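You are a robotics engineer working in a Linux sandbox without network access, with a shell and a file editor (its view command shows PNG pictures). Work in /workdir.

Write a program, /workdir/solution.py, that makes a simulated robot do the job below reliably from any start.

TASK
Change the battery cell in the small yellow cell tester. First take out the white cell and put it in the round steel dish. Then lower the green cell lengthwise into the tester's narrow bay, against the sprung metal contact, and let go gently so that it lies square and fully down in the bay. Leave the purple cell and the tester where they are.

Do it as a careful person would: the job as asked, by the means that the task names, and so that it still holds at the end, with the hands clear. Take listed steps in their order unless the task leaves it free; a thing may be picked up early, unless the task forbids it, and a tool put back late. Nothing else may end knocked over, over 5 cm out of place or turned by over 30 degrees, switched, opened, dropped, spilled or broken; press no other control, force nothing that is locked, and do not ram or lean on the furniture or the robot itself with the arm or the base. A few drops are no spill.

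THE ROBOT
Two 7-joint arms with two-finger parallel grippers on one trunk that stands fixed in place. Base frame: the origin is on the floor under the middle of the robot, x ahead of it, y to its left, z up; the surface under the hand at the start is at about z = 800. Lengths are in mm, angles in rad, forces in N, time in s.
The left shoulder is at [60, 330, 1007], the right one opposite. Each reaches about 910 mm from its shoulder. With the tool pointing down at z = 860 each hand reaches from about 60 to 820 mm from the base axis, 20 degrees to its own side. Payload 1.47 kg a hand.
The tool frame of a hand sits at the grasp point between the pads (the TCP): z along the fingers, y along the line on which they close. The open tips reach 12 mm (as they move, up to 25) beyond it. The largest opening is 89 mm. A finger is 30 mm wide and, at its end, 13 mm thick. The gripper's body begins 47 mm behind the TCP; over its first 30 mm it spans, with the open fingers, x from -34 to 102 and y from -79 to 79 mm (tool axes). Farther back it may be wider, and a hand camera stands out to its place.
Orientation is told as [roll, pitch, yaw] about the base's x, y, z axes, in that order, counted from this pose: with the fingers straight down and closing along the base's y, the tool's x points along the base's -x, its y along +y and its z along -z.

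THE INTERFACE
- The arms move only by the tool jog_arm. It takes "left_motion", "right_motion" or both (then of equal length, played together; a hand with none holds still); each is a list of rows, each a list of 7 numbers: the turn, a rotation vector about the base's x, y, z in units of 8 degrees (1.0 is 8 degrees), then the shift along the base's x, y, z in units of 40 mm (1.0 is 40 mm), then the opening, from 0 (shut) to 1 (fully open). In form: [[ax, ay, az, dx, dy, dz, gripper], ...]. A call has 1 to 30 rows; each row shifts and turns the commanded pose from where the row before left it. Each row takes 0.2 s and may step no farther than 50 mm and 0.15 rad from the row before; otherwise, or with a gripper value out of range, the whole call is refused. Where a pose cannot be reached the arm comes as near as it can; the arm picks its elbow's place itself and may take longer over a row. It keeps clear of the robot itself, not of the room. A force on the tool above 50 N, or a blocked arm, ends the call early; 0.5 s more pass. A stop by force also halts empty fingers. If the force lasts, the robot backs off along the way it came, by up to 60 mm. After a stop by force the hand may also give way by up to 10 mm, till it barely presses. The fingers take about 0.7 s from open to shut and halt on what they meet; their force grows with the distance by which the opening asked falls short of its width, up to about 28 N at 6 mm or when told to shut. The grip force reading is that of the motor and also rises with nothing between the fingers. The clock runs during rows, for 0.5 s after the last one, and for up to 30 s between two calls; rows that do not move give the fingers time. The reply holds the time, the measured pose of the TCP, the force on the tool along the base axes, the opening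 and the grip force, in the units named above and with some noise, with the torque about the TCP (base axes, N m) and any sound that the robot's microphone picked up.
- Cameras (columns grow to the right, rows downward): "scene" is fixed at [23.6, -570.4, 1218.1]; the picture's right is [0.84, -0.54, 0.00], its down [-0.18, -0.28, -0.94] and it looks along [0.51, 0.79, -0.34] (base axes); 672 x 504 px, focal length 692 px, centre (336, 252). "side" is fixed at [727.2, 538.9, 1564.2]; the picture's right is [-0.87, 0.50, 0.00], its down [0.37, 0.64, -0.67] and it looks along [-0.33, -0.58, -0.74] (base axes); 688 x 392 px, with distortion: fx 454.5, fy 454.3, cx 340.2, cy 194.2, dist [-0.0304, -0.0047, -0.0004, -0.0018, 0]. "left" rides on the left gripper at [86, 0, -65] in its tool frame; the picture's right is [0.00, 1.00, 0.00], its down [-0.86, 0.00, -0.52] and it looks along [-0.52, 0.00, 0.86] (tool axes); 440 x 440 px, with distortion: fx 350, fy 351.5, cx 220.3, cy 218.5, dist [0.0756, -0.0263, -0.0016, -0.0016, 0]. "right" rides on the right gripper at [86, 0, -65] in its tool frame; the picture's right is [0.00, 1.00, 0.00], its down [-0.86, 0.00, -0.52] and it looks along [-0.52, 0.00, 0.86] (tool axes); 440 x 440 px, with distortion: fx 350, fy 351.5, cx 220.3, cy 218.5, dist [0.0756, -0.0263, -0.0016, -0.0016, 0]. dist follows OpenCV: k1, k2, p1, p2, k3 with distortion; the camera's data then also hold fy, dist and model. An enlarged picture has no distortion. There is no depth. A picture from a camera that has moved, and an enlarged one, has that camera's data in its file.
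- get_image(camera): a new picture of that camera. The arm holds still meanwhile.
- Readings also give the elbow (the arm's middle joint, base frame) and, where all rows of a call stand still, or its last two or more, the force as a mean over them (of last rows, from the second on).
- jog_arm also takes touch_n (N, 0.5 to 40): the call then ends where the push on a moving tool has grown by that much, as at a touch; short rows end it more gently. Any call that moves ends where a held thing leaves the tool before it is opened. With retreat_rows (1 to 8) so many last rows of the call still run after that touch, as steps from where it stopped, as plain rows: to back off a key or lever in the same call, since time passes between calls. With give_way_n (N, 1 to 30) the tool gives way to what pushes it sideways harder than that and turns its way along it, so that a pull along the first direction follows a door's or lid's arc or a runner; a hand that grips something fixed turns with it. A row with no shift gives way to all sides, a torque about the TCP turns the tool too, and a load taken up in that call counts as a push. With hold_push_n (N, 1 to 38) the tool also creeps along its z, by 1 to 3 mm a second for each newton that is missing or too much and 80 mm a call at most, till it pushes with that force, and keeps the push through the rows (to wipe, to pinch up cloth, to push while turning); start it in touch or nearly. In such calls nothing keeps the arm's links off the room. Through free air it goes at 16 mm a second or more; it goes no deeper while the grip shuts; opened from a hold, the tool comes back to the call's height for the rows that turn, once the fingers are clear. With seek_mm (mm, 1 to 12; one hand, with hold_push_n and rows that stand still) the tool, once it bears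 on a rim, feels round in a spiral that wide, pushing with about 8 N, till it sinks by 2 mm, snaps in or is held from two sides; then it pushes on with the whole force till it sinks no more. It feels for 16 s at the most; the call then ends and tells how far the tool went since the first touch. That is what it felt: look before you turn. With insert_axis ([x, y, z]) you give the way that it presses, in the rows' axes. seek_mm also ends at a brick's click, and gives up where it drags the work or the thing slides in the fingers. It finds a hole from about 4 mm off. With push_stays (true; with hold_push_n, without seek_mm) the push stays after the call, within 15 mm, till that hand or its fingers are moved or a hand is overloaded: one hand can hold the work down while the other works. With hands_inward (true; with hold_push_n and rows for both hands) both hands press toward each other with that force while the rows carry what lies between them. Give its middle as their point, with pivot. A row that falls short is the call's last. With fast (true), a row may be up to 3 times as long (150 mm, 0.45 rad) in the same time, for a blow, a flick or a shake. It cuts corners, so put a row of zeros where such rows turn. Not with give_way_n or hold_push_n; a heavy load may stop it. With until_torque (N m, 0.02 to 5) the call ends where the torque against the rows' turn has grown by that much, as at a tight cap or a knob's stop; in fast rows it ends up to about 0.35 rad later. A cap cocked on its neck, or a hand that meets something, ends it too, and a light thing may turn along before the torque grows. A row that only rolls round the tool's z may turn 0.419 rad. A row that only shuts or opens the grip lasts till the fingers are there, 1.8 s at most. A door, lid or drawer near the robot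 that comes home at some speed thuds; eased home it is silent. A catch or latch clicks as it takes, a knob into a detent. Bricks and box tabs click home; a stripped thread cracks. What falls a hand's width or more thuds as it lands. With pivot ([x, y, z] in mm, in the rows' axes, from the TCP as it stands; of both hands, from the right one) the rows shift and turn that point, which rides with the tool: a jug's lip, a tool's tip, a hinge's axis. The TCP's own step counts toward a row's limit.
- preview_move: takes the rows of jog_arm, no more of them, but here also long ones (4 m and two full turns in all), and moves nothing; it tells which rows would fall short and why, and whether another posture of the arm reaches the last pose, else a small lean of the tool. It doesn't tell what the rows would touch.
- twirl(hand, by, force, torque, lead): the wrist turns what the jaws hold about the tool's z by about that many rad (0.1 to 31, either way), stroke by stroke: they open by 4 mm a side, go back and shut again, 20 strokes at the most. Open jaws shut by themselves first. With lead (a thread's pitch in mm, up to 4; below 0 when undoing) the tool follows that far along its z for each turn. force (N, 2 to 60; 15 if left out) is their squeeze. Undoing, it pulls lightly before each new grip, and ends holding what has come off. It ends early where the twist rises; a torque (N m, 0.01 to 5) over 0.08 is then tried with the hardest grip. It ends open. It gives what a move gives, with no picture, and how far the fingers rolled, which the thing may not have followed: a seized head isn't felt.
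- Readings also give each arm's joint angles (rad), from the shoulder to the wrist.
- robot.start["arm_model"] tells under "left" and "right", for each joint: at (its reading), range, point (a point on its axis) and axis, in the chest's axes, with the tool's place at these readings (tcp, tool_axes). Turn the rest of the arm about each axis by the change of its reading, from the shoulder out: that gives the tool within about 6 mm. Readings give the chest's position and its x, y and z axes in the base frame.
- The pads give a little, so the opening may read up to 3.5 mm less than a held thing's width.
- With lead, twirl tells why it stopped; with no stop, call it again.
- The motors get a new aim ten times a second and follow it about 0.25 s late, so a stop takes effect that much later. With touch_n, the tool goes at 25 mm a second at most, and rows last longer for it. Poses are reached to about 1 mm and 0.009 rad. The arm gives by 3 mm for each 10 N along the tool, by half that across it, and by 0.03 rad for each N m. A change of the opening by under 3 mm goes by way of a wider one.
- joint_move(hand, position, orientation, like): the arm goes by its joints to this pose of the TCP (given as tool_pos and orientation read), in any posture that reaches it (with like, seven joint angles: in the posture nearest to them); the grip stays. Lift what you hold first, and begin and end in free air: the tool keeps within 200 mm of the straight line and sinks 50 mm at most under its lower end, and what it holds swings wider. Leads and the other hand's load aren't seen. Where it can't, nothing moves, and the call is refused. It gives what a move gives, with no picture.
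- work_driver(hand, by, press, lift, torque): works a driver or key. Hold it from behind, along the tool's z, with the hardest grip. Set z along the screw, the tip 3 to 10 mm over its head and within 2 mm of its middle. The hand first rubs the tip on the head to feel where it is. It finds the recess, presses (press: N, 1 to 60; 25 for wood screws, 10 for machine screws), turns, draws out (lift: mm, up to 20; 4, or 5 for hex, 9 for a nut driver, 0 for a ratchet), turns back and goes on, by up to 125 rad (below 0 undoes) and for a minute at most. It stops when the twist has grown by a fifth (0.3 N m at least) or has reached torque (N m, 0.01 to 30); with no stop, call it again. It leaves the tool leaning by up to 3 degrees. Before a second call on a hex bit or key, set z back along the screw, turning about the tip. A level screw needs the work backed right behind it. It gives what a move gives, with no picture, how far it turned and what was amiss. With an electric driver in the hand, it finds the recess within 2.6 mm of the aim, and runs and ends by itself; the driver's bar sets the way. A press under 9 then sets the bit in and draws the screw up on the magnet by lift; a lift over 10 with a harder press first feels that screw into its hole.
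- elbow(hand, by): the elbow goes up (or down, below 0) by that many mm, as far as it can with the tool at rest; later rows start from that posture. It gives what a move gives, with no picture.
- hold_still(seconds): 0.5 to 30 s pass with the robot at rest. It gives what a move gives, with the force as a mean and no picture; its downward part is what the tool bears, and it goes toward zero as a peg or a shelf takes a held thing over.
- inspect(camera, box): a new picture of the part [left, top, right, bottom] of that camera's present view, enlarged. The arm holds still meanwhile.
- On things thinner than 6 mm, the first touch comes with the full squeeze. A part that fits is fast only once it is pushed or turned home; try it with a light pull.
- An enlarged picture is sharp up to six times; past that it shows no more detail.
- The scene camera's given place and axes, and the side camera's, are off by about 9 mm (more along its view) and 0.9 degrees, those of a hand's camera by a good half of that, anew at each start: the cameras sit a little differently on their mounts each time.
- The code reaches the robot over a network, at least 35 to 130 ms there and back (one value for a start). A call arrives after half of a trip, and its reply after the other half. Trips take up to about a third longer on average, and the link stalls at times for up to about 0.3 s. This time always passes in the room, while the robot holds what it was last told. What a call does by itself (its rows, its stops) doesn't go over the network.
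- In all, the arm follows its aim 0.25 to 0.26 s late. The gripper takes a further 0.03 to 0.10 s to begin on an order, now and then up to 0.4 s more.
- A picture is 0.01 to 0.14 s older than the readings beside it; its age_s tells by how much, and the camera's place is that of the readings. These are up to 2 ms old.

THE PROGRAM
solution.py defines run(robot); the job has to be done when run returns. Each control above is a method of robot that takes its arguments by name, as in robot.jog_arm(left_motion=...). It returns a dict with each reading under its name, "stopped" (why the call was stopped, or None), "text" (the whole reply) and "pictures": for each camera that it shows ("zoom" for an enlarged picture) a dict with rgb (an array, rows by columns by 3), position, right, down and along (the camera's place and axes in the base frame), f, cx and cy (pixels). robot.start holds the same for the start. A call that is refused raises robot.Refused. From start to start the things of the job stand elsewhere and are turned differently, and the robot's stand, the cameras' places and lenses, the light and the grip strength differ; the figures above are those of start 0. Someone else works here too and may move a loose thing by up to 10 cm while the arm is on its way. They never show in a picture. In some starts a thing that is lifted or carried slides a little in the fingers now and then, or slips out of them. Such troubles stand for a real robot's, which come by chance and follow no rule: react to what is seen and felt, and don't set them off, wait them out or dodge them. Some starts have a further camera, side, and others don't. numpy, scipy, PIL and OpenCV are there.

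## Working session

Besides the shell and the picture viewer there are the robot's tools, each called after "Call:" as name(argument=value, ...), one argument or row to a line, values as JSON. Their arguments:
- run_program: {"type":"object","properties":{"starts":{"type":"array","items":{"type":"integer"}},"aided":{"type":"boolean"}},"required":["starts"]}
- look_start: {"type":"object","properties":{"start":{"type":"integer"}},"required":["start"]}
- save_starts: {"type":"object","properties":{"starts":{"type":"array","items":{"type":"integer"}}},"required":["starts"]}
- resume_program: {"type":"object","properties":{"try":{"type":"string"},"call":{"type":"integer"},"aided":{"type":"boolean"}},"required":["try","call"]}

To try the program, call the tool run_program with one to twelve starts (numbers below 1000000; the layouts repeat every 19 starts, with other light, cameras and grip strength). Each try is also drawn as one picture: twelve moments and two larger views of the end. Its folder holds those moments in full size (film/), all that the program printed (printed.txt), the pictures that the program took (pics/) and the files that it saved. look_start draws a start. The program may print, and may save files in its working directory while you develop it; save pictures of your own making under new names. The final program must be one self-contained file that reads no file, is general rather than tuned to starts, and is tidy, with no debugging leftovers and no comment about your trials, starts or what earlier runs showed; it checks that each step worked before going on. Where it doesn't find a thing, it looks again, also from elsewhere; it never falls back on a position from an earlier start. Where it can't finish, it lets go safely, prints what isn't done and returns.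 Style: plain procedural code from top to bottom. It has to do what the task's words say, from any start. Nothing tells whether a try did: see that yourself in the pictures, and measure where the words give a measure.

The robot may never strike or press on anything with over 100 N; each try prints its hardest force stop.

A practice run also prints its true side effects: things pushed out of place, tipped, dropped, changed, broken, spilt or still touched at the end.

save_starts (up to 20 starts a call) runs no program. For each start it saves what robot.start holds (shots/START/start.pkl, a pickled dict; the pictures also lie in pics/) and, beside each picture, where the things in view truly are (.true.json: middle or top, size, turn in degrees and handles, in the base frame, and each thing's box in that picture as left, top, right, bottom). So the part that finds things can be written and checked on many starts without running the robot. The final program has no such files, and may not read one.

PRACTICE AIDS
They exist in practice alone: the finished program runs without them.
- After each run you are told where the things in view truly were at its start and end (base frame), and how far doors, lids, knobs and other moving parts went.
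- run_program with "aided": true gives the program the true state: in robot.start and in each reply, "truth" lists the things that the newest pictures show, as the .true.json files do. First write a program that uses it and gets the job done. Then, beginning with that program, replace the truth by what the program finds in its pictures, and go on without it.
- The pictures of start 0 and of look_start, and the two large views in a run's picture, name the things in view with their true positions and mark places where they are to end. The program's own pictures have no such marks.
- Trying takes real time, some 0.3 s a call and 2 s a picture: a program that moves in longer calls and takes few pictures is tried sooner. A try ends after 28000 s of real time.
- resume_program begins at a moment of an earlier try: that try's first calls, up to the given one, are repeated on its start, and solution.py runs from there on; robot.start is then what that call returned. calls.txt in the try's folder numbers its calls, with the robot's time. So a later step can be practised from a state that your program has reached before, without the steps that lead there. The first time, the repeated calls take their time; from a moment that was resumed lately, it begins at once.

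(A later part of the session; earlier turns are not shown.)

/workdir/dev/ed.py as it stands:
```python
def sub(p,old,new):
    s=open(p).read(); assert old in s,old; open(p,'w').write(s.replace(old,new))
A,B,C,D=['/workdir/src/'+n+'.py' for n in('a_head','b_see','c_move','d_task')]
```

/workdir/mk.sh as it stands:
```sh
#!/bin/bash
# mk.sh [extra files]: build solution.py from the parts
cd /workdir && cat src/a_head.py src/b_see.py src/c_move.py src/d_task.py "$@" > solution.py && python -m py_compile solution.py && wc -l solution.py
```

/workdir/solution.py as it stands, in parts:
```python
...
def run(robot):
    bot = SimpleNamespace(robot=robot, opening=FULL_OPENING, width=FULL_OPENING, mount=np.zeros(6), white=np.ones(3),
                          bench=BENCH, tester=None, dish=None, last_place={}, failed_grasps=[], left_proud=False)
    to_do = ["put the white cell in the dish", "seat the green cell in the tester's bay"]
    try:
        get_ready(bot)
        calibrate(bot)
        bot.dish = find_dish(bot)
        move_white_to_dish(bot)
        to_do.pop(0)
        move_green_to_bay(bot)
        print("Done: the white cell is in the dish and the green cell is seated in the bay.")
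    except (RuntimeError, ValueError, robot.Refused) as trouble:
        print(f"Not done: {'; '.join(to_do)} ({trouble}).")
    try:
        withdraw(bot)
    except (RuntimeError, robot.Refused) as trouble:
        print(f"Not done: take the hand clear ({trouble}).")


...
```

```bash
cd /workdir && python - <<'E'
import sys
sys.path.insert(0,'dev')
from ed import *
sub(D,"except (RuntimeError, ValueError, robot.Refused) as trouble:","except (RuntimeError, ValueError, IndexError, robot.Refused) as trouble:")
E
./mk.sh && awk 'length>120{print FILENAME": "FNR": "length}' solution.py; python -m pyflakes solution.py 2>&1 | head; python - <<'E'
import re,ast
s=open('/workdir/solution.py').read()
t=ast.parse(s)
names=[]
for n in t.body:
    if isinstance(n,ast.FunctionDef): names.append(n.name)
    if isinstance(n,ast.Assign):
        for x in ast.walk(n.targets[0]):
            if isinstance(x,ast.Name): names.append(x.id)
for n in names:
    if len(re.findall(r'\b'+n+r'\b',s))<2: print('unused',n)
print([l for l in s.splitlines() if re.search(r'truth|debug|trial|pickle|open\(|imwrite|start [0-9]',l)])
E
python dev/mock.py; rm -rf dev/src_v3; cp -r src dev/src_v3; cp solution.py dev/clean_v3.py; grep -n "print" solution.py | grep -v footprint
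```

```text
1007 solution.py
python3.13: No module named pyflakes
[]
Not done: put the white cell in the dish; seat the green cell in the tester's bay (the tester wasn't found).
265:    """Whether a cell's black print shows on the smooth floor of the dish."""
1001:        print("Done: the white cell is in the dish and the green cell is seated in the bay.")
1003:        print(f"Not done: {'; '.join(to_do)} ({trouble}).")
1007:        print(f"Not done: take the hand clear ({trouble}).")
```

Call:
run_program(
  starts=[1115,1034,1026,1116,1117,1061,1046],
)

```text
start 1115: the program ran to its end; ended at 218 s after 105 calls; force stops 0; side effects: none; picture: runs/040_start1115/film.png
truly, at the start (base frame, mm): white battery cell middle [739.0, 221.0, 823.0], turned -90.0 degrees; dish top [558.0, -56.0, 814.0], turned 114.0 degrees; green battery cell middle [543.0, 142.0, 807.0], turned 87.0 degrees; tester bay top [719.0, 221.0, 816.0], turned -90.0 degrees; steel parts dish middle [558.0, -56.0, 821.0], turned 114.0 degrees; lab beaker middle [760.0, -45.0, 847.0], turned -90.0 degrees; purple battery cell middle [709.0, 100.0, 807.0], turned -90.0 degrees
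truly, at the end (base frame, mm): white battery cell middle [558.0, -58.0, 821.0], turned -90.0 degrees; dish top [558.0, -56.0, 814.0], turned 114.0 degrees; green battery cell middle [720.0, 220.0, 823.0], turned -90.0 degrees; tester bay top [719.0, 221.0, 816.0], turned -90.0 degrees; steel parts dish middle [558.0, -56.0, 821.0], turned 114.0 degrees; purple battery cell middle [709.0, 100.0, 807.0], turned -90.0 degrees; cell tester key middle [688.0, 192.0, 818.0], slid to -0.0 (shut 0.0, open 2.0); lab beaker middle [760.0, -45.0, 847.0], turned -90.0 degrees; cell tester middle [710.0, 220.0, 814.0], turned -90.0 degrees; sprung contact middle [719.0, 248.0, 824.0], slid to 2.3 (shut 0.0, open 5.0); grey resin ball cup middle [670.0, 320.0, 806.0], turned -90.0 degrees; ultrasonic bath start key middle [868.0, 90.0, 867.0], slid to -0.0 (shut 0.0, open 2.0)
truly, parts that move: cell tester key slides from 0 (shut) to 2 (open) mm: -0 at the start, -0 to -0 on the way, -0 at the end; sprung contact slides from 0 (shut) to 5 (open) mm: -0 at the start, -0 to 2.4 on the way, 2.3 at the end; ultrasonic bath start key slides from 0 (shut) to 2 (open) mm: -0 at the start, -0 to -0 on the way, -0 at the end; curing time dial turns from 0 (shut) to 180 (open) degrees: 0 at the start, 0 to 0 on the way, 0 at the end; kitchen scale tare button slides from 0 (shut) to 2 (open) mm: -0 at the start, -0 to -0 on the way, -0 at the end; curing box start key slides from 0 (shut) to 2 (open) mm: -0 at the start, -0 to -0 on the way, -0 at the end
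Done: the white cell is in the dish and the green cell is seated in the bay.

start 1034: the program ran to its end; ended at 217 s after 106 calls; force stops 0; side effects: none; picture: runs/040_start1034/film.png
truly, at the start (base frame, mm): white battery cell middle [689.0, 171.0, 823.0], turned -90.0 degrees; dish top [379.0, 20.0, 814.0], turned -21.0 degrees; green battery cell middle [555.0, 79.0, 807.0], turned 8.0 degrees; tester bay top [669.0, 171.0, 816.0], turned -90.0 degrees; steel parts dish middle [379.0, 20.0, 821.0], turned -21.0 degrees; kitchen scale tare button middle [514.0, 385.0, 819.0], slid to -0.0 (shut 0.0, open 2.0); lab beaker middle [710.0, -95.0, 847.0], turned -90.0 degrees; purple battery cell middle [659.0, 50.0, 807.0], turned -90.0 degrees; grey resin ball cup middle [620.0, 270.0, 806.0], turned -90.0 degrees; kitchen scale middle [600.0, 440.0, 809.0], turned -90.0 degrees; cell tester key middle [638.0, 142.0, 818.0], slid to -0.0 (shut 0.0, open 2.0); sprung contact middle [669.0, 195.0, 824.0], slid to -0.0 (shut 0.0, open 5.0); cell tester middle [660.0, 170.0, 814.0], turned -90.0 degrees
truly, at the end (base frame, mm): white battery cell middle [382.0, 18.0, 821.0], turned -90.0 degrees; dish top [379.0, 20.0, 814.0], turned -21.0 degrees; green battery cell middle [669.0, 170.0, 823.0], turned -90.0 degrees; tester bay top [669.0, 172.0, 816.0], turned -90.0 degrees; steel parts dish middle [379.0, 20.0, 821.0], turned -21.0 degrees; cell tester key middle [638.0, 142.0, 818.0], slid to -0.0 (shut 0.0, open 2.0); purple battery cell middle [659.0, 50.0, 807.0], turned -90.0 degrees; cell tester middle [660.0, 170.0, 814.0], turned -90.0 degrees; sprung contact middle [669.0, 198.0, 824.0], slid to 2.4 (shut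 0.0, open 5.0); lab beaker middle [710.0, -95.0, 847.0], turned -90.0 degrees; grey resin ball cup middle [620.0, 270.0, 806.0], turned -90.0 degrees; ultrasonic bath start key middle [818.0, 40.0, 867.0], slid to -0.0 (shut 0.0, open 2.0); white resin ball cup middle [700.0, 280.0, 806.0], turned -90.0 degrees; kitchen scale tare button middle [514.0, 385.0, 819.0], slid to -0.0 (shut 0.0, open 2.0)
truly, parts that move: kitchen scale tare button slides from 0 (shut) to 2 (open) mm: -0 at the start, -0 to -0 on the way, -0 at the end; cell tester key slides from 0 (shut) to 2 (open) mm: -0 at the start, -0 to -0 on the way, -0 at the end; sprung contact slides from 0 (shut) to 5 (open) mm: -0 at the start, -0 to 2.5 on the way, 2.4 at the end; ultrasonic bath start key slides from 0 (shut) to 2 (open) mm: -0 at the start, -0 to -0 on the way, -0 at the end; curing time dial turns from 0 (shut) to 180 (open) degrees: 0 at the start, 0 to 0 on the way, 0 at the end; curing box start key slides from 0 (shut) to 2 (open) mm: -0 at the start, -0 to -0 on the way, -0 at the end; curing box lid turns from 0 (shut) to 100 (open) degrees: -0 at the start, -0 to -0 on the way, -0 at the end
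Done: the white cell is in the dish and the green cell is seated in the bay.

start 1026: the program ran to its end; ended at 373 s after 174 calls; force stops 0; side effects: none; picture: runs/040_start1026/film.png
truly, at the start (base frame, mm): white battery cell middle [689.0, 171.0, 823.0], turned -90.0 degrees; dish top [360.0, -51.0, 814.0], turned 128.0 degrees; green battery cell middle [570.0, 121.0, 807.0], turned -24.0 degrees; tester bay top [669.0, 171.0, 816.0], turned -90.0 degrees; steel parts dish middle [360.0, -51.0, 821.0], turned 128.0 degrees; kitchen scale tare button middle [514.0, 385.0, 819.0], slid to -0.0 (shut 0.0, open 2.0); cell tester key middle [638.0, 142.0, 818.0], slid to -0.0 (shut 0.0, open 2.0); grey resin ball cup middle [620.0, 270.0, 806.0], turned -90.0 degrees
truly, at the end (base frame, mm): white battery cell middle [361.0, -62.0, 821.0], turned 90.0 degrees; dish top [360.0, -51.0, 814.0], turned 128.0 degrees; green battery cell middle [669.0, 170.0, 823.0], turned -90.0 degrees; tester bay top [669.0, 171.0, 816.0], turned -90.0 degrees; steel parts dish middle [360.0, -51.0, 821.0], turned 128.0 degrees; cell tester key middle [638.0, 142.0, 818.0], slid to -0.0 (shut 0.0, open 2.0); purple battery cell middle [659.0, 50.0, 807.0], turned -90.0 degrees; cell tester middle [660.0, 170.0, 814.0], turned -90.0 degrees; sprung contact middle [669.0, 198.0, 824.0], slid to 2.4 (shut 0.0, open 5.0); lab beaker middle [710.0, -95.0, 847.0], turned -90.0 degrees; grey resin ball cup middle [620.0, 270.0, 806.0], turned -90.0 degrees; ultrasonic bath start key middle [818.0, 40.0, 867.0], slid to -0.0 (shut 0.0, open 2.0); white resin ball cup middle [700.0, 280.0, 806.0], turned -90.0 degrees; kitchen scale tare button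 middle [514.0, 385.0, 819.0], slid to -0.0 (shut 0.0, open 2.0)
truly, parts that move: kitchen scale tare button slides from 0 (shut) to 2 (open) mm: -0 at the start, -0 to -0 on the way, -0 at the end; cell tester key slides from 0 (shut) to 2 (open) mm: -0 at the start, -0 to -0 on the way, -0 at the end; sprung contact slides from 0 (shut) to 5 (open) mm: -0 at the start, -0 to 2.5 on the way, 2.4 at the end; ultrasonic bath start key slides from 0 (shut) to 2 (open) mm: -0 at the start, -0 to -0 on the way, -0 at the end; curing time dial turns from 0 (shut) to 180 (open) degrees: 0 at the start, 0 to 0 on the way, 0 at the end; curing box start key slides from 0 (shut) to 2 (open) mm: -0 at the start, -0 to -0 on the way, -0 at the end; curing box lid turns from 0 (shut) to 100 (open) degrees: -0 at the start, -0 to -0 on the way, -0 at the end; ultrasonic bath lid turns from 0 (shut) to 105 (open) degrees: 105 at the start, 105 to 105 on the way, 105 at the end
Done: the white cell is in the dish and the green cell is seated in the bay.

start 1116: the program ran to its end; ended at 224 s after 104 calls; force stops 0; side effects: none; picture: runs/040_start1116/film.png
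truly, at the start (base frame, mm): white battery cell middle [689.0, 171.0, 823.0], turned -90.0 degrees; dish top [496.0, -34.0, 814.0], turned -89.0 degrees; green battery cell middle [470.0, 82.0, 807.0], turned 163.0 degrees; tester bay top [669.0, 171.0, 816.0], turned -90.0 degrees; kitchen scale tare button middle [514.0, 385.0, 819.0], slid to -0.0 (shut 0.0, open 2.0); kitchen scale middle [600.0, 440.0, 809.0], turned -90.0 degrees; grey resin ball cup middle [620.0, 270.0, 806.0], turned -90.0 degrees; white resin ball cup middle [700.0, 280.0, 806.0], turned -90.0 degrees; sprung contact middle [669.0, 195.0, 824.0], slid to -0.0 (shut 0.0, open 5.0); curing time dial middle [772.0, 315.0, 826.0], turned to 0.0 degrees (shut 0.0, open 180.0); curing box start key middle [778.0, 370.0, 825.0], slid to -0.0 (shut 0.0, open 2.0); cell tester middle [660.0, 170.0, 814.0], turned -90.0 degrees; cell tester key middle [638.0, 142.0, 818.0], slid to -0.0 (shut 0.0, open 2.0); steel parts dish middle [496.0, -34.0, 821.0], turned -89.0 degrees; curing box lid middle [863.0, 370.0, 975.0], turned to -0.0 degrees (shut 0.0, open 100.0); small screw tray middle [745.0, 525.0, 806.0], turned -90.0 degrees
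truly, at the end (base frame, mm): white battery cell middle [498.0, -34.0, 821.0], turned -90.0 degrees; dish top [496.0, -34.0, 814.0], turned -89.0 degrees; green battery cell middle [669.0, 170.0, 823.0], turned -90.0 degrees; tester bay top [669.0, 172.0, 816.0], turned -90.0 degrees; steel parts dish middle [496.0, -34.0, 821.0], turned -89.0 degrees; cell tester key middle [638.0, 142.0, 818.0], slid to -0.0 (shut 0.0, open 2.0); purple battery cell middle [659.0, 50.0, 807.0], turned -90.0 degrees; cell tester middle [660.0, 170.0, 814.0], turned -90.0 degrees; sprung contact middle [669.0, 198.0, 824.0], slid to 2.4 (shut 0.0, open 5.0); lab beaker middle [710.0, -95.0, 847.0], turned -90.0 degrees; grey resin ball cup middle [620.0, 270.0, 806.0], turned -90.0 degrees; ultrasonic bath start key middle [818.0, 40.0, 867.0], slid to -0.0 (shut 0.0, open 2.0); white resin ball cup middle [700.0, 280.0, 806.0], turned -90.0 degrees; kitchen scale tare button middle [514.0, 385.0, 819.0], slid to -0.0 (shut 0.0, open 2.0)
truly, parts that move: kitchen scale tare button slides from 0 (shut) to 2 (open) mm: -0 at the start, -0 to -0 on the way, -0 at the end; sprung contact slides from 0 (shut) to 5 (open) mm: -0 at the start, -0 to 2.5 on the way, 2.4 at the end; curing time dial turns from 0 (shut) to 180 (open) degrees: 0 at the start, 0 to 0 on the way, 0 at the end; curing box start key slides from 0 (shut) to 2 (open) mm: -0 at the start, -0 to -0 on the way, -0 at the end; cell tester key slides from 0 (shut) to 2 (open) mm: -0 at the start, -0 to -0 on the way, -0 at the end; curing box lid turns from 0 (shut) to 100 (open) degrees: -0 at the start, -0 to -0 on the way, -0 at the end; ultrasonic bath start key slides from 0 (shut) to 2 (open) mm: -0 at the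 start, -0 to -0 on the way, -0 at the end; ultrasonic bath lid turns from 0 (shut) to 105 (open) degrees: 105 at the start, 105 to 105 on the way, 105 at the end
Done: the white cell is in the dish and the green cell is seated in the bay.

start 1117: the program ran to its end; ended at 316 s after 145 calls; force stops 0; side effects: none; picture: runs/040_start1117/film.png
truly, at the start (base frame, mm): white battery cell middle [689.0, 121.0, 823.0], turned -90.0 degrees; dish top [470.0, -84.0, 814.0], turned 173.0 degrees; green battery cell middle [547.0, 51.0, 807.0], turned 29.0 degrees; tester bay top [669.0, 121.0, 816.0], turned -90.0 degrees; kitchen scale tare button middle [514.0, 335.0, 819.0], slid to -0.0 (shut 0.0, open 2.0); steel parts dish middle [470.0, -84.0, 821.0], turned 173.0 degrees; grey resin ball cup middle [620.0, 220.0, 806.0], turned -90.0 degrees; kitchen scale middle [600.0, 390.0, 809.0], turned -90.0 degrees; sprung contact middle [669.0, 145.0, 824.0], slid to -0.0 (shut 0.0, open 5.0); cell tester key middle [638.0, 92.0, 818.0], slid to -0.0 (shut 0.0, open 2.0); cell tester middle [660.0, 120.0, 814.0], turned -90.0 degrees; white resin ball cup middle [700.0, 230.0, 806.0], turned -90.0 degrees; lab beaker middle [710.0, -145.0, 847.0], turned -90.0 degrees; purple battery cell middle [659.0, 0.0, 807.0], turned -90.0 degrees
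truly, at the end (base frame, mm): white battery cell middle [470.0, -84.0, 821.0], turned -90.0 degrees; dish top [470.0, -84.0, 814.0], turned 173.0 degrees; green battery cell middle [669.0, 121.0, 823.0], turned -90.0 degrees; tester bay top [670.0, 123.0, 816.0], turned -90.0 degrees; steel parts dish middle [470.0, -84.0, 821.0], turned 173.0 degrees; cell tester key middle [639.0, 93.0, 818.0], slid to -0.0 (shut 0.0, open 2.0); purple battery cell middle [659.0, 0.0, 807.0], turned -90.0 degrees; cell tester middle [661.0, 121.0, 814.0], turned -90.0 degrees; sprung contact middle [670.0, 149.0, 824.0], slid to 2.4 (shut 0.0, open 5.0); grey resin ball cup middle [620.0, 220.0, 806.0], turned -90.0 degrees; lab beaker middle [710.0, -145.0, 847.0], turned -90.0 degrees; kitchen scale tare button middle [514.0, 335.0, 819.0], slid to -0.0 (shut 0.0, open 2.0); white resin ball cup middle [700.0, 230.0, 806.0], turned -90.0 degrees; ultrasonic bath start key middle [818.0, -10.0, 867.0], slid to -0.0 (shut 0.0, open 2.0); curing time dial middle [772.0, 265.0, 826.0], turned to 0.0 degrees (shut 0.0, open 180.0)
truly, parts that move: kitchen scale tare button slides from 0 (shut) to 2 (open) mm: -0 at the start, -0 to -0 on the way, -0 at the end; sprung contact slides from 0 (shut) to 5 (open) mm: -0 at the start, -0 to 2.5 on the way, 2.4 at the end; cell tester key slides from 0 (shut) to 2 (open) mm: -0 at the start, -0 to -0 on the way, -0 at the end; ultrasonic bath start key slides from 0 (shut) to 2 (open) mm: -0 at the start, -0 to -0 on the way, -0 at the end; curing time dial turns from 0 (shut) to 180 (open) degrees: 0 at the start, 0 to 0 on the way, 0 at the end; curing box start key slides from 0 (shut) to 2 (open) mm: -0 at the start, -0 to -0 on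 the way, -0 at the end
Done: the white cell is in the dish and the green cell is seated in the bay.

start 1061: the program ran to its end; ended at 234 s after 114 calls; force stops 0; side effects: none; picture: runs/040_start1061/film.png
truly, at the start (base frame, mm): white battery cell middle [739.0, 121.0, 823.0], turned -90.0 degrees; dish top [523.0, -141.0, 814.0], turned 6.0 degrees; green battery cell middle [561.0, 105.0, 807.0], turned -47.0 degrees; tester bay top [719.0, 121.0, 816.0], turned -90.0 degrees; steel parts dish middle [523.0, -141.0, 821.0], turned 6.0 degrees; kitchen scale tare button middle [564.0, 335.0, 819.0], slid to -0.0 (shut 0.0, open 2.0); lab beaker middle [760.0, -145.0, 847.0], turned -90.0 degrees; purple battery cell middle [709.0, 0.0, 807.0], turned -90.0 degrees; grey resin ball cup middle [670.0, 220.0, 806.0], turned -90.0 degrees; cell tester key middle [688.0, 92.0, 818.0], slid to -0.0 (shut 0.0, open 2.0)
truly, at the end (base frame, mm): white battery cell middle [523.0, -143.0, 821.0], turned -90.0 degrees; dish top [523.0, -141.0, 814.0], turned 6.0 degrees; green battery cell middle [719.0, 120.0, 823.0], turned -90.0 degrees; tester bay top [719.0, 122.0, 816.0], turned -90.0 degrees; steel parts dish middle [523.0, -141.0, 821.0], turned 6.0 degrees; cell tester key middle [688.0, 92.0, 818.0], slid to -0.0 (shut 0.0, open 2.0); purple battery cell middle [709.0, 0.0, 807.0], turned -90.0 degrees; cell tester middle [710.0, 120.0, 814.0], turned -90.0 degrees; sprung contact middle [719.0, 148.0, 824.0], slid to 2.4 (shut 0.0, open 5.0); grey resin ball cup middle [670.0, 220.0, 806.0], turned -90.0 degrees; kitchen scale tare button middle [564.0, 335.0, 819.0], slid to -0.0 (shut 0.0, open 2.0); lab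 beaker middle [760.0, -145.0, 847.0], turned -90.0 degrees; white resin ball cup middle [750.0, 230.0, 806.0], turned -90.0 degrees; ultrasonic bath start key middle [868.0, -10.0, 867.0], slid to -0.0 (shut 0.0, open 2.0)
truly, parts that move: kitchen scale tare button slides from 0 (shut) to 2 (open) mm: -0 at the start, -0 to -0 on the way, -0 at the end; cell tester key slides from 0 (shut) to 2 (open) mm: -0 at the start, -0 to -0 on the way, -0 at the end; sprung contact slides from 0 (shut) to 5 (open) mm: -0 at the start, -0 to 2.5 on the way, 2.4 at the end; ultrasonic bath start key slides from 0 (shut) to 2 (open) mm: -0 at the start, -0 to -0 on the way, -0 at the end; curing time dial turns from 0 (shut) to 180 (open) degrees: 0 at the start, 0 to 0 on the way, 0 at the end; curing box start key slides from 0 (shut) to 2 (open) mm: -0 at the start, -0 to -0 on the way, -0 at the end
Done: the white cell is in the dish and the green cell is seated in the bay.

start 1046: the program ran to its end; ended at 218 s after 106 calls; force stops 0; side effects: none; picture: runs/040_start1046/film.png
truly, at the start (base frame, mm): white battery cell middle [739.0, 221.0, 823.0], turned -90.0 degrees; dish top [507.0, -52.0, 814.0], turned -111.0 degrees; green battery cell middle [627.0, 165.0, 807.0], turned 17.0 degrees; tester bay top [719.0, 221.0, 816.0], turned -90.0 degrees; steel parts dish middle [507.0, -52.0, 821.0], turned -111.0 degrees; kitchen scale tare button middle [564.0, 435.0, 819.0], slid to -0.0 (shut 0.0, open 2.0)
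truly, at the end (base frame, mm): white battery cell middle [509.0, -54.0, 821.0], turned -90.0 degrees; dish top [507.0, -52.0, 814.0], turned -111.0 degrees; green battery cell middle [719.0, 220.0, 823.0], turned -90.0 degrees; tester bay top [719.0, 221.0, 816.0], turned -90.0 degrees; steel parts dish middle [507.0, -52.0, 821.0], turned -111.0 degrees; purple battery cell middle [709.0, 100.0, 807.0], turned -90.0 degrees; cell tester key middle [688.0, 192.0, 818.0], slid to -0.0 (shut 0.0, open 2.0); lab beaker middle [760.0, -45.0, 847.0], turned -90.0 degrees; cell tester middle [710.0, 220.0, 814.0], turned -90.0 degrees; sprung contact middle [719.0, 247.0, 824.0], slid to 2.4 (shut 0.0, open 5.0); grey resin ball cup middle [670.0, 320.0, 806.0], turned -90.0 degrees; ultrasonic bath start key middle [868.0, 90.0, 867.0], slid to -0.0 (shut 0.0, open 2.0)
truly, parts that move: kitchen scale tare button slides from 0 (shut) to 2 (open) mm: -0 at the start, -0 to -0 on the way, -0 at the end; cell tester key slides from 0 (shut) to 2 (open) mm: -0 at the start, -0 to -0 on the way, -0 at the end; sprung contact slides from 0 (shut) to 5 (open) mm: -0 at the start, -0 to 2.5 on the way, 2.4 at the end; ultrasonic bath start key slides from 0 (shut) to 2 (open) mm: -0 at the start, -0 to -0 on the way, -0 at the end; curing time dial turns from 0 (shut) to 180 (open) degrees: 0 at the start, 0 to 0 on the way, 0 at the end; curing box start key slides from 0 (shut) to 2 (open) mm: -0 at the start, -0 to -0 on the way, -0 at the end; curing box lid turns from 0 (shut) to 100 (open) degrees: -0 at the start, -0 to -0 on the way, -0 at the end; ultrasonic bath lid turns from 0 (shut) to 105 (open) degrees: 105 at the start, 105 to 105 on the way, 105 at the end
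Done: the white cell is in the dish and the green cell is seated in the bay.
```

```bash
cd /workdir && cat dev/zooms.py; ls runs/040_start1026; cut -c1-170 runs/040_start1026/calls.txt | sed -n 28,174p
```

```text
import sys,glob,json,cv2,numpy as np
run,a,b,cols,size=sys.argv[1],*map(int,sys.argv[2:6])
T={int(l.split()[0]):l.split()[1] for l in open(f'/workdir/runs/{run}/calls.txt')}
out=[]
for f in sorted(glob.glob(f'/workdir/runs/{run}/pics/*_zoom.png')):
    n=int(f.split('/')[-1][:3])
    if a<=n<=b:
        im=cv2.resize(cv2.imread(f),(size,size),interpolation=cv2.INTER_AREA); j=json.load(open(f[:-3]+'json'))
        cv2.putText(im,f"{n} {np.round(j['position']).astype(int).tolist()}",(3,12),0,.4,(0,0,255),1,cv2.LINE_AA); out.append(im)
while len(out)%cols: out.append(np.zeros_like(out[0]))
cv2.imwrite('/workdir/pics/t.png',np.vstack([np.hstack(out[i:i+cols]) for i in range(0,len(out),cols)]))
calls.txt
film
film.png
pics
printed.txt
solution.py
28 55.5 s jog_arm
29 59.4 s jog_arm
30 65.0 s jog_arm
31 65.1 s inspect
32 67.3 s jog_arm
33 69.1 s jog_arm
34 74.7 s jog_arm
35 74.7 s inspect
36 77.0 s jog_arm
37 83.4 s jog_arm
38 83.5 s inspect
39 87.8 s jog_arm
40 90.4 s jog_arm
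41 90.5 s inspect
42 92.2 s jog_arm
43 96.2 s jog_arm
44 96.3 s inspect
45 98.2 s jog_arm
46 98.3 s inspect
47 102.4 s jog_arm
48 107.7 s jog_arm
49 107.7 s inspect
50 110.2 s jog_arm
51 110.2 s inspect
52 111.8 s jog_arm
53 114.7 s jog_arm
54 116.5 s jog_arm
55 117.3 s jog_arm
56 118.1 s jog_arm
57 118.8 s jog_arm
58 120.6 s jog_arm
59 122.7 s jog_arm
60 125.3 s jog_arm
61 128.7 s jog_arm
62 132.9 s jog_arm
63 133.0 s inspect
64 135.0 s jog_arm
65 139.0 s jog_arm
66 143.2 s jog_arm
67 143.3 s inspect
68 145.4 s jog_arm
69 148.8 s jog_arm
70 148.8 s inspect
71 150.5 s jog_arm
72 150.6 s inspect
73 154.6 s jog_arm
74 159.9 s jog_arm
75 160.0 s inspect
76 162.5 s jog_arm
77 162.6 s inspect
78 165.0 s jog_arm
79 171.6 s jog_arm
80 172.6 s jog_arm
81 177.7 s jog_arm
82 180.6 s jog_arm
83 182.4 s jog_arm
84 183.4 s jog_arm
85 184.1 s jog_arm
86 184.9 s jog_arm
87 186.5 s jog_arm
88 193.1 s jog_arm
89 194.7 s jog_arm
90 195.8 s jog_arm
91 195.9 s inspect
92 197.2 s jog_arm
93 199.7 s jog_arm
94 201.5 s jog_arm
95 203.1 s jog_arm
96 204.9 s jog_arm
97 207.8 s jog_arm
98 207.9 s inspect
99 210.0 s jog_arm
100 214.0 s jog_arm
101 214.1 s inspect
102 215.7 s jog_arm
103 215.7 s inspect
104 221.6 s jog_arm
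105 227.5 s jog_arm
106 227.5 s inspect
107 230.0 s jog_arm
108 230.1 s inspect
109 231.6 s jog_arm
110 234.6 s jog_arm
111 236.4 s jog_arm
112 238.0 s jog_arm
113 238.1 s inspect
114 242.1 s jog_arm
115 243.9 s jog_arm
116 244.0 s inspect
117 245.8 s jog_arm
118 245.9 s inspect
119 248.1 s jog_arm
120 252.1 s jog_arm
121 257.1 s jog_arm
122 257.2 s inspect
123 263.6 s jog_arm
124 263.7 s inspect
125 265.3 s jog_arm
126 265.3 s inspect
127 272.0 s jog_arm
128 274.2 s jog_arm
129 280.1 s jog_arm
130 280.1 s inspect
131 282.6 s jog_arm
132 282.7 s inspect
133 284.9 s jog_arm
134 287.9 s jog_arm
135 289.7 s jog_arm
136 290.4 s jog_arm
137 292.2 s jog_arm
138 292.3 s inspect
139 298.9 s jog_arm
140 299.9 s jog_arm
141 301.1 s jog_arm
142 301.1 s inspect
143 303.0 s jog_arm
144 303.1 s inspect
145 305.7 s jog_arm
146 308.4 s jog_arm
147 310.8 s jog_arm
148 312.4 s jog_arm
149 314.2 s jog_arm
150 316.1 s jog_arm
151 316.2 s inspect
152 318.0 s jog_arm
153 318.1 s inspect
154 320.3 s jog_arm
155 324.3 s jog_arm
156 329.4 s jog_arm
157 329.4 s inspect
158 332.0 s jog_arm
159 336.0 s jog_arm
160 341.3 s jog_arm
161 343.3 s jog_arm
162 345.3 s jog_arm
163 351.1 s jog_arm
164 353.0 s jog_arm
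165 354.7 s jog_arm
166 354.8 s inspect
167 356.6 s jog_arm
168 356.7 s inspect
169 358.9 s jog_arm
170 362.9 s jog_arm
171 368.0 s jog_arm
172 368.1 s inspect
173 370.6 s jog_arm
174 373.4 s jog_arm
```

View /workdir/runs/040_start1026/film.png

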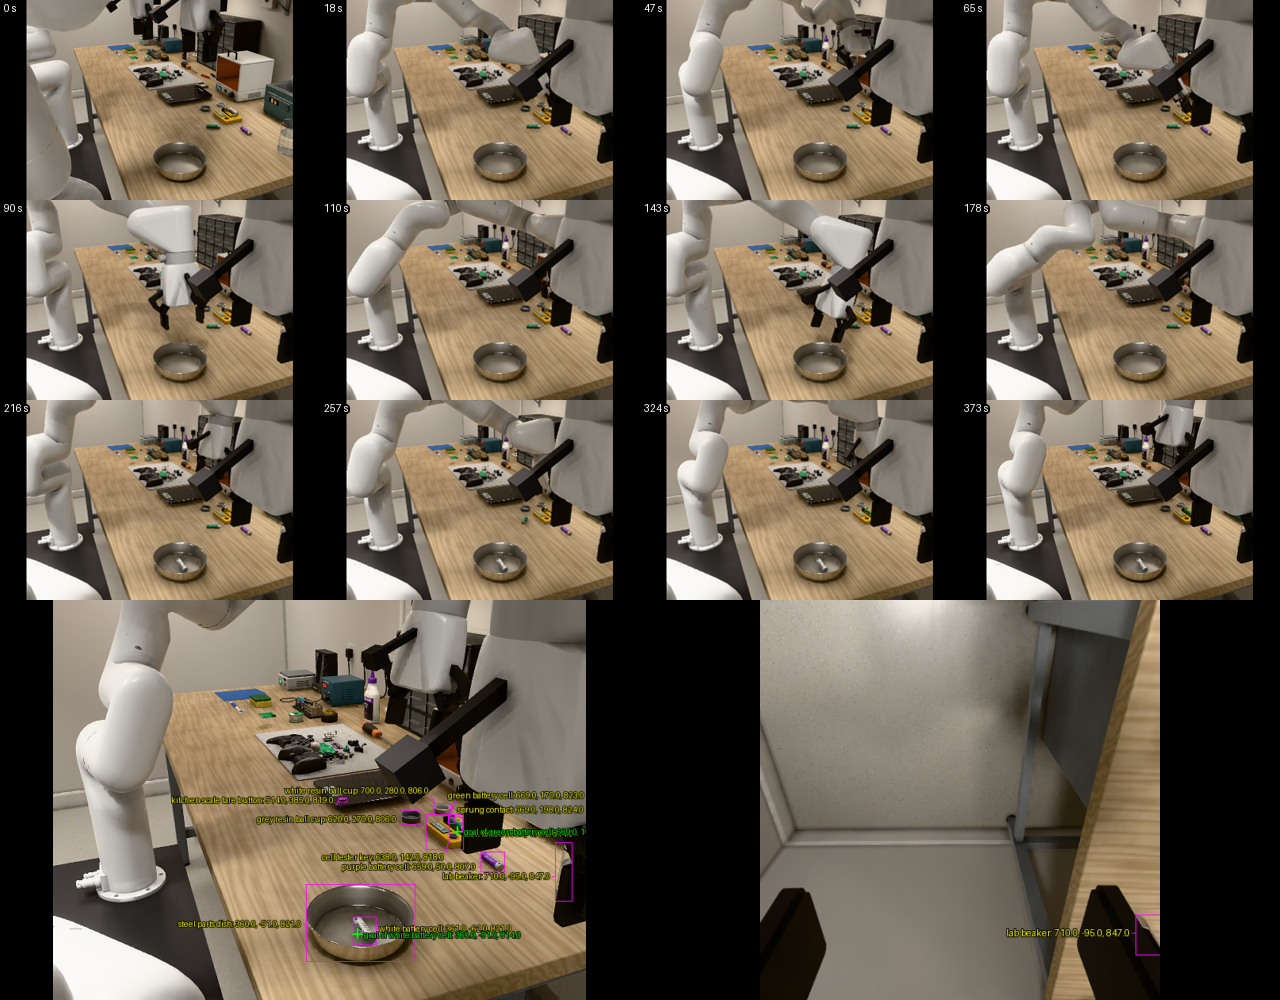

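```bash
cd /workdir && ls runs/040_start1026/pics | head -80 | tr '\n' ' '; python dev/zooms.py 040_start1026 14 200 7 220
```

```text
000_left.json 000_left.png 000_right.json 000_right.png 000_scene.json 000_scene.png 000_side.json 000_side.png 005_zoom.json 005_zoom.png 007_zoom.json 007_zoom.png 011_zoom.json 011_zoom.png 013_zoom.json 013_zoom.png 016_zoom.json 016_zoom.png 018_zoom.json 018_zoom.png 024_zoom.json 024_zoom.png 029_zoom.json 029_zoom.png 035_zoom.json 035_zoom.png 041_zoom.json 041_zoom.png 046_zoom.json 046_zoom.png 050_zoom.json 050_zoom.png 054_zoom.json 054_zoom.png 058_zoom.json 058_zoom.png 060_zoom.json 060_zoom.png 064_zoom.json 064_zoom.png 067_zoom.json 067_zoom.png 082_zoom.json 082_zoom.png 087_zoom.json 087_zoom.png 090_zoom.json 090_zoom.png 092_zoom.json 092_zoom.png 096_zoom.json 096_zoom.png 098_zoom.json 098_zoom.png 115_zoom.json 115_zoom.png 123_zoom.json 123_zoom.png 126_zoom.json 126_zoom.png 128_zoom.json 128_zoom.png 133_zoom.json 133_zoom.png 135_zoom.json 135_zoom.png 140_zoom.json 140_zoom.png 144_zoom.json 144_zoom.png 146_zoom.json 146_zoom.png 151_zoom.json 151_zoom.png 153_zoom.json 153_zoom.png 155_zoom.json 155_zoom.png 160_zoom.json 160_zoom.png 
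```

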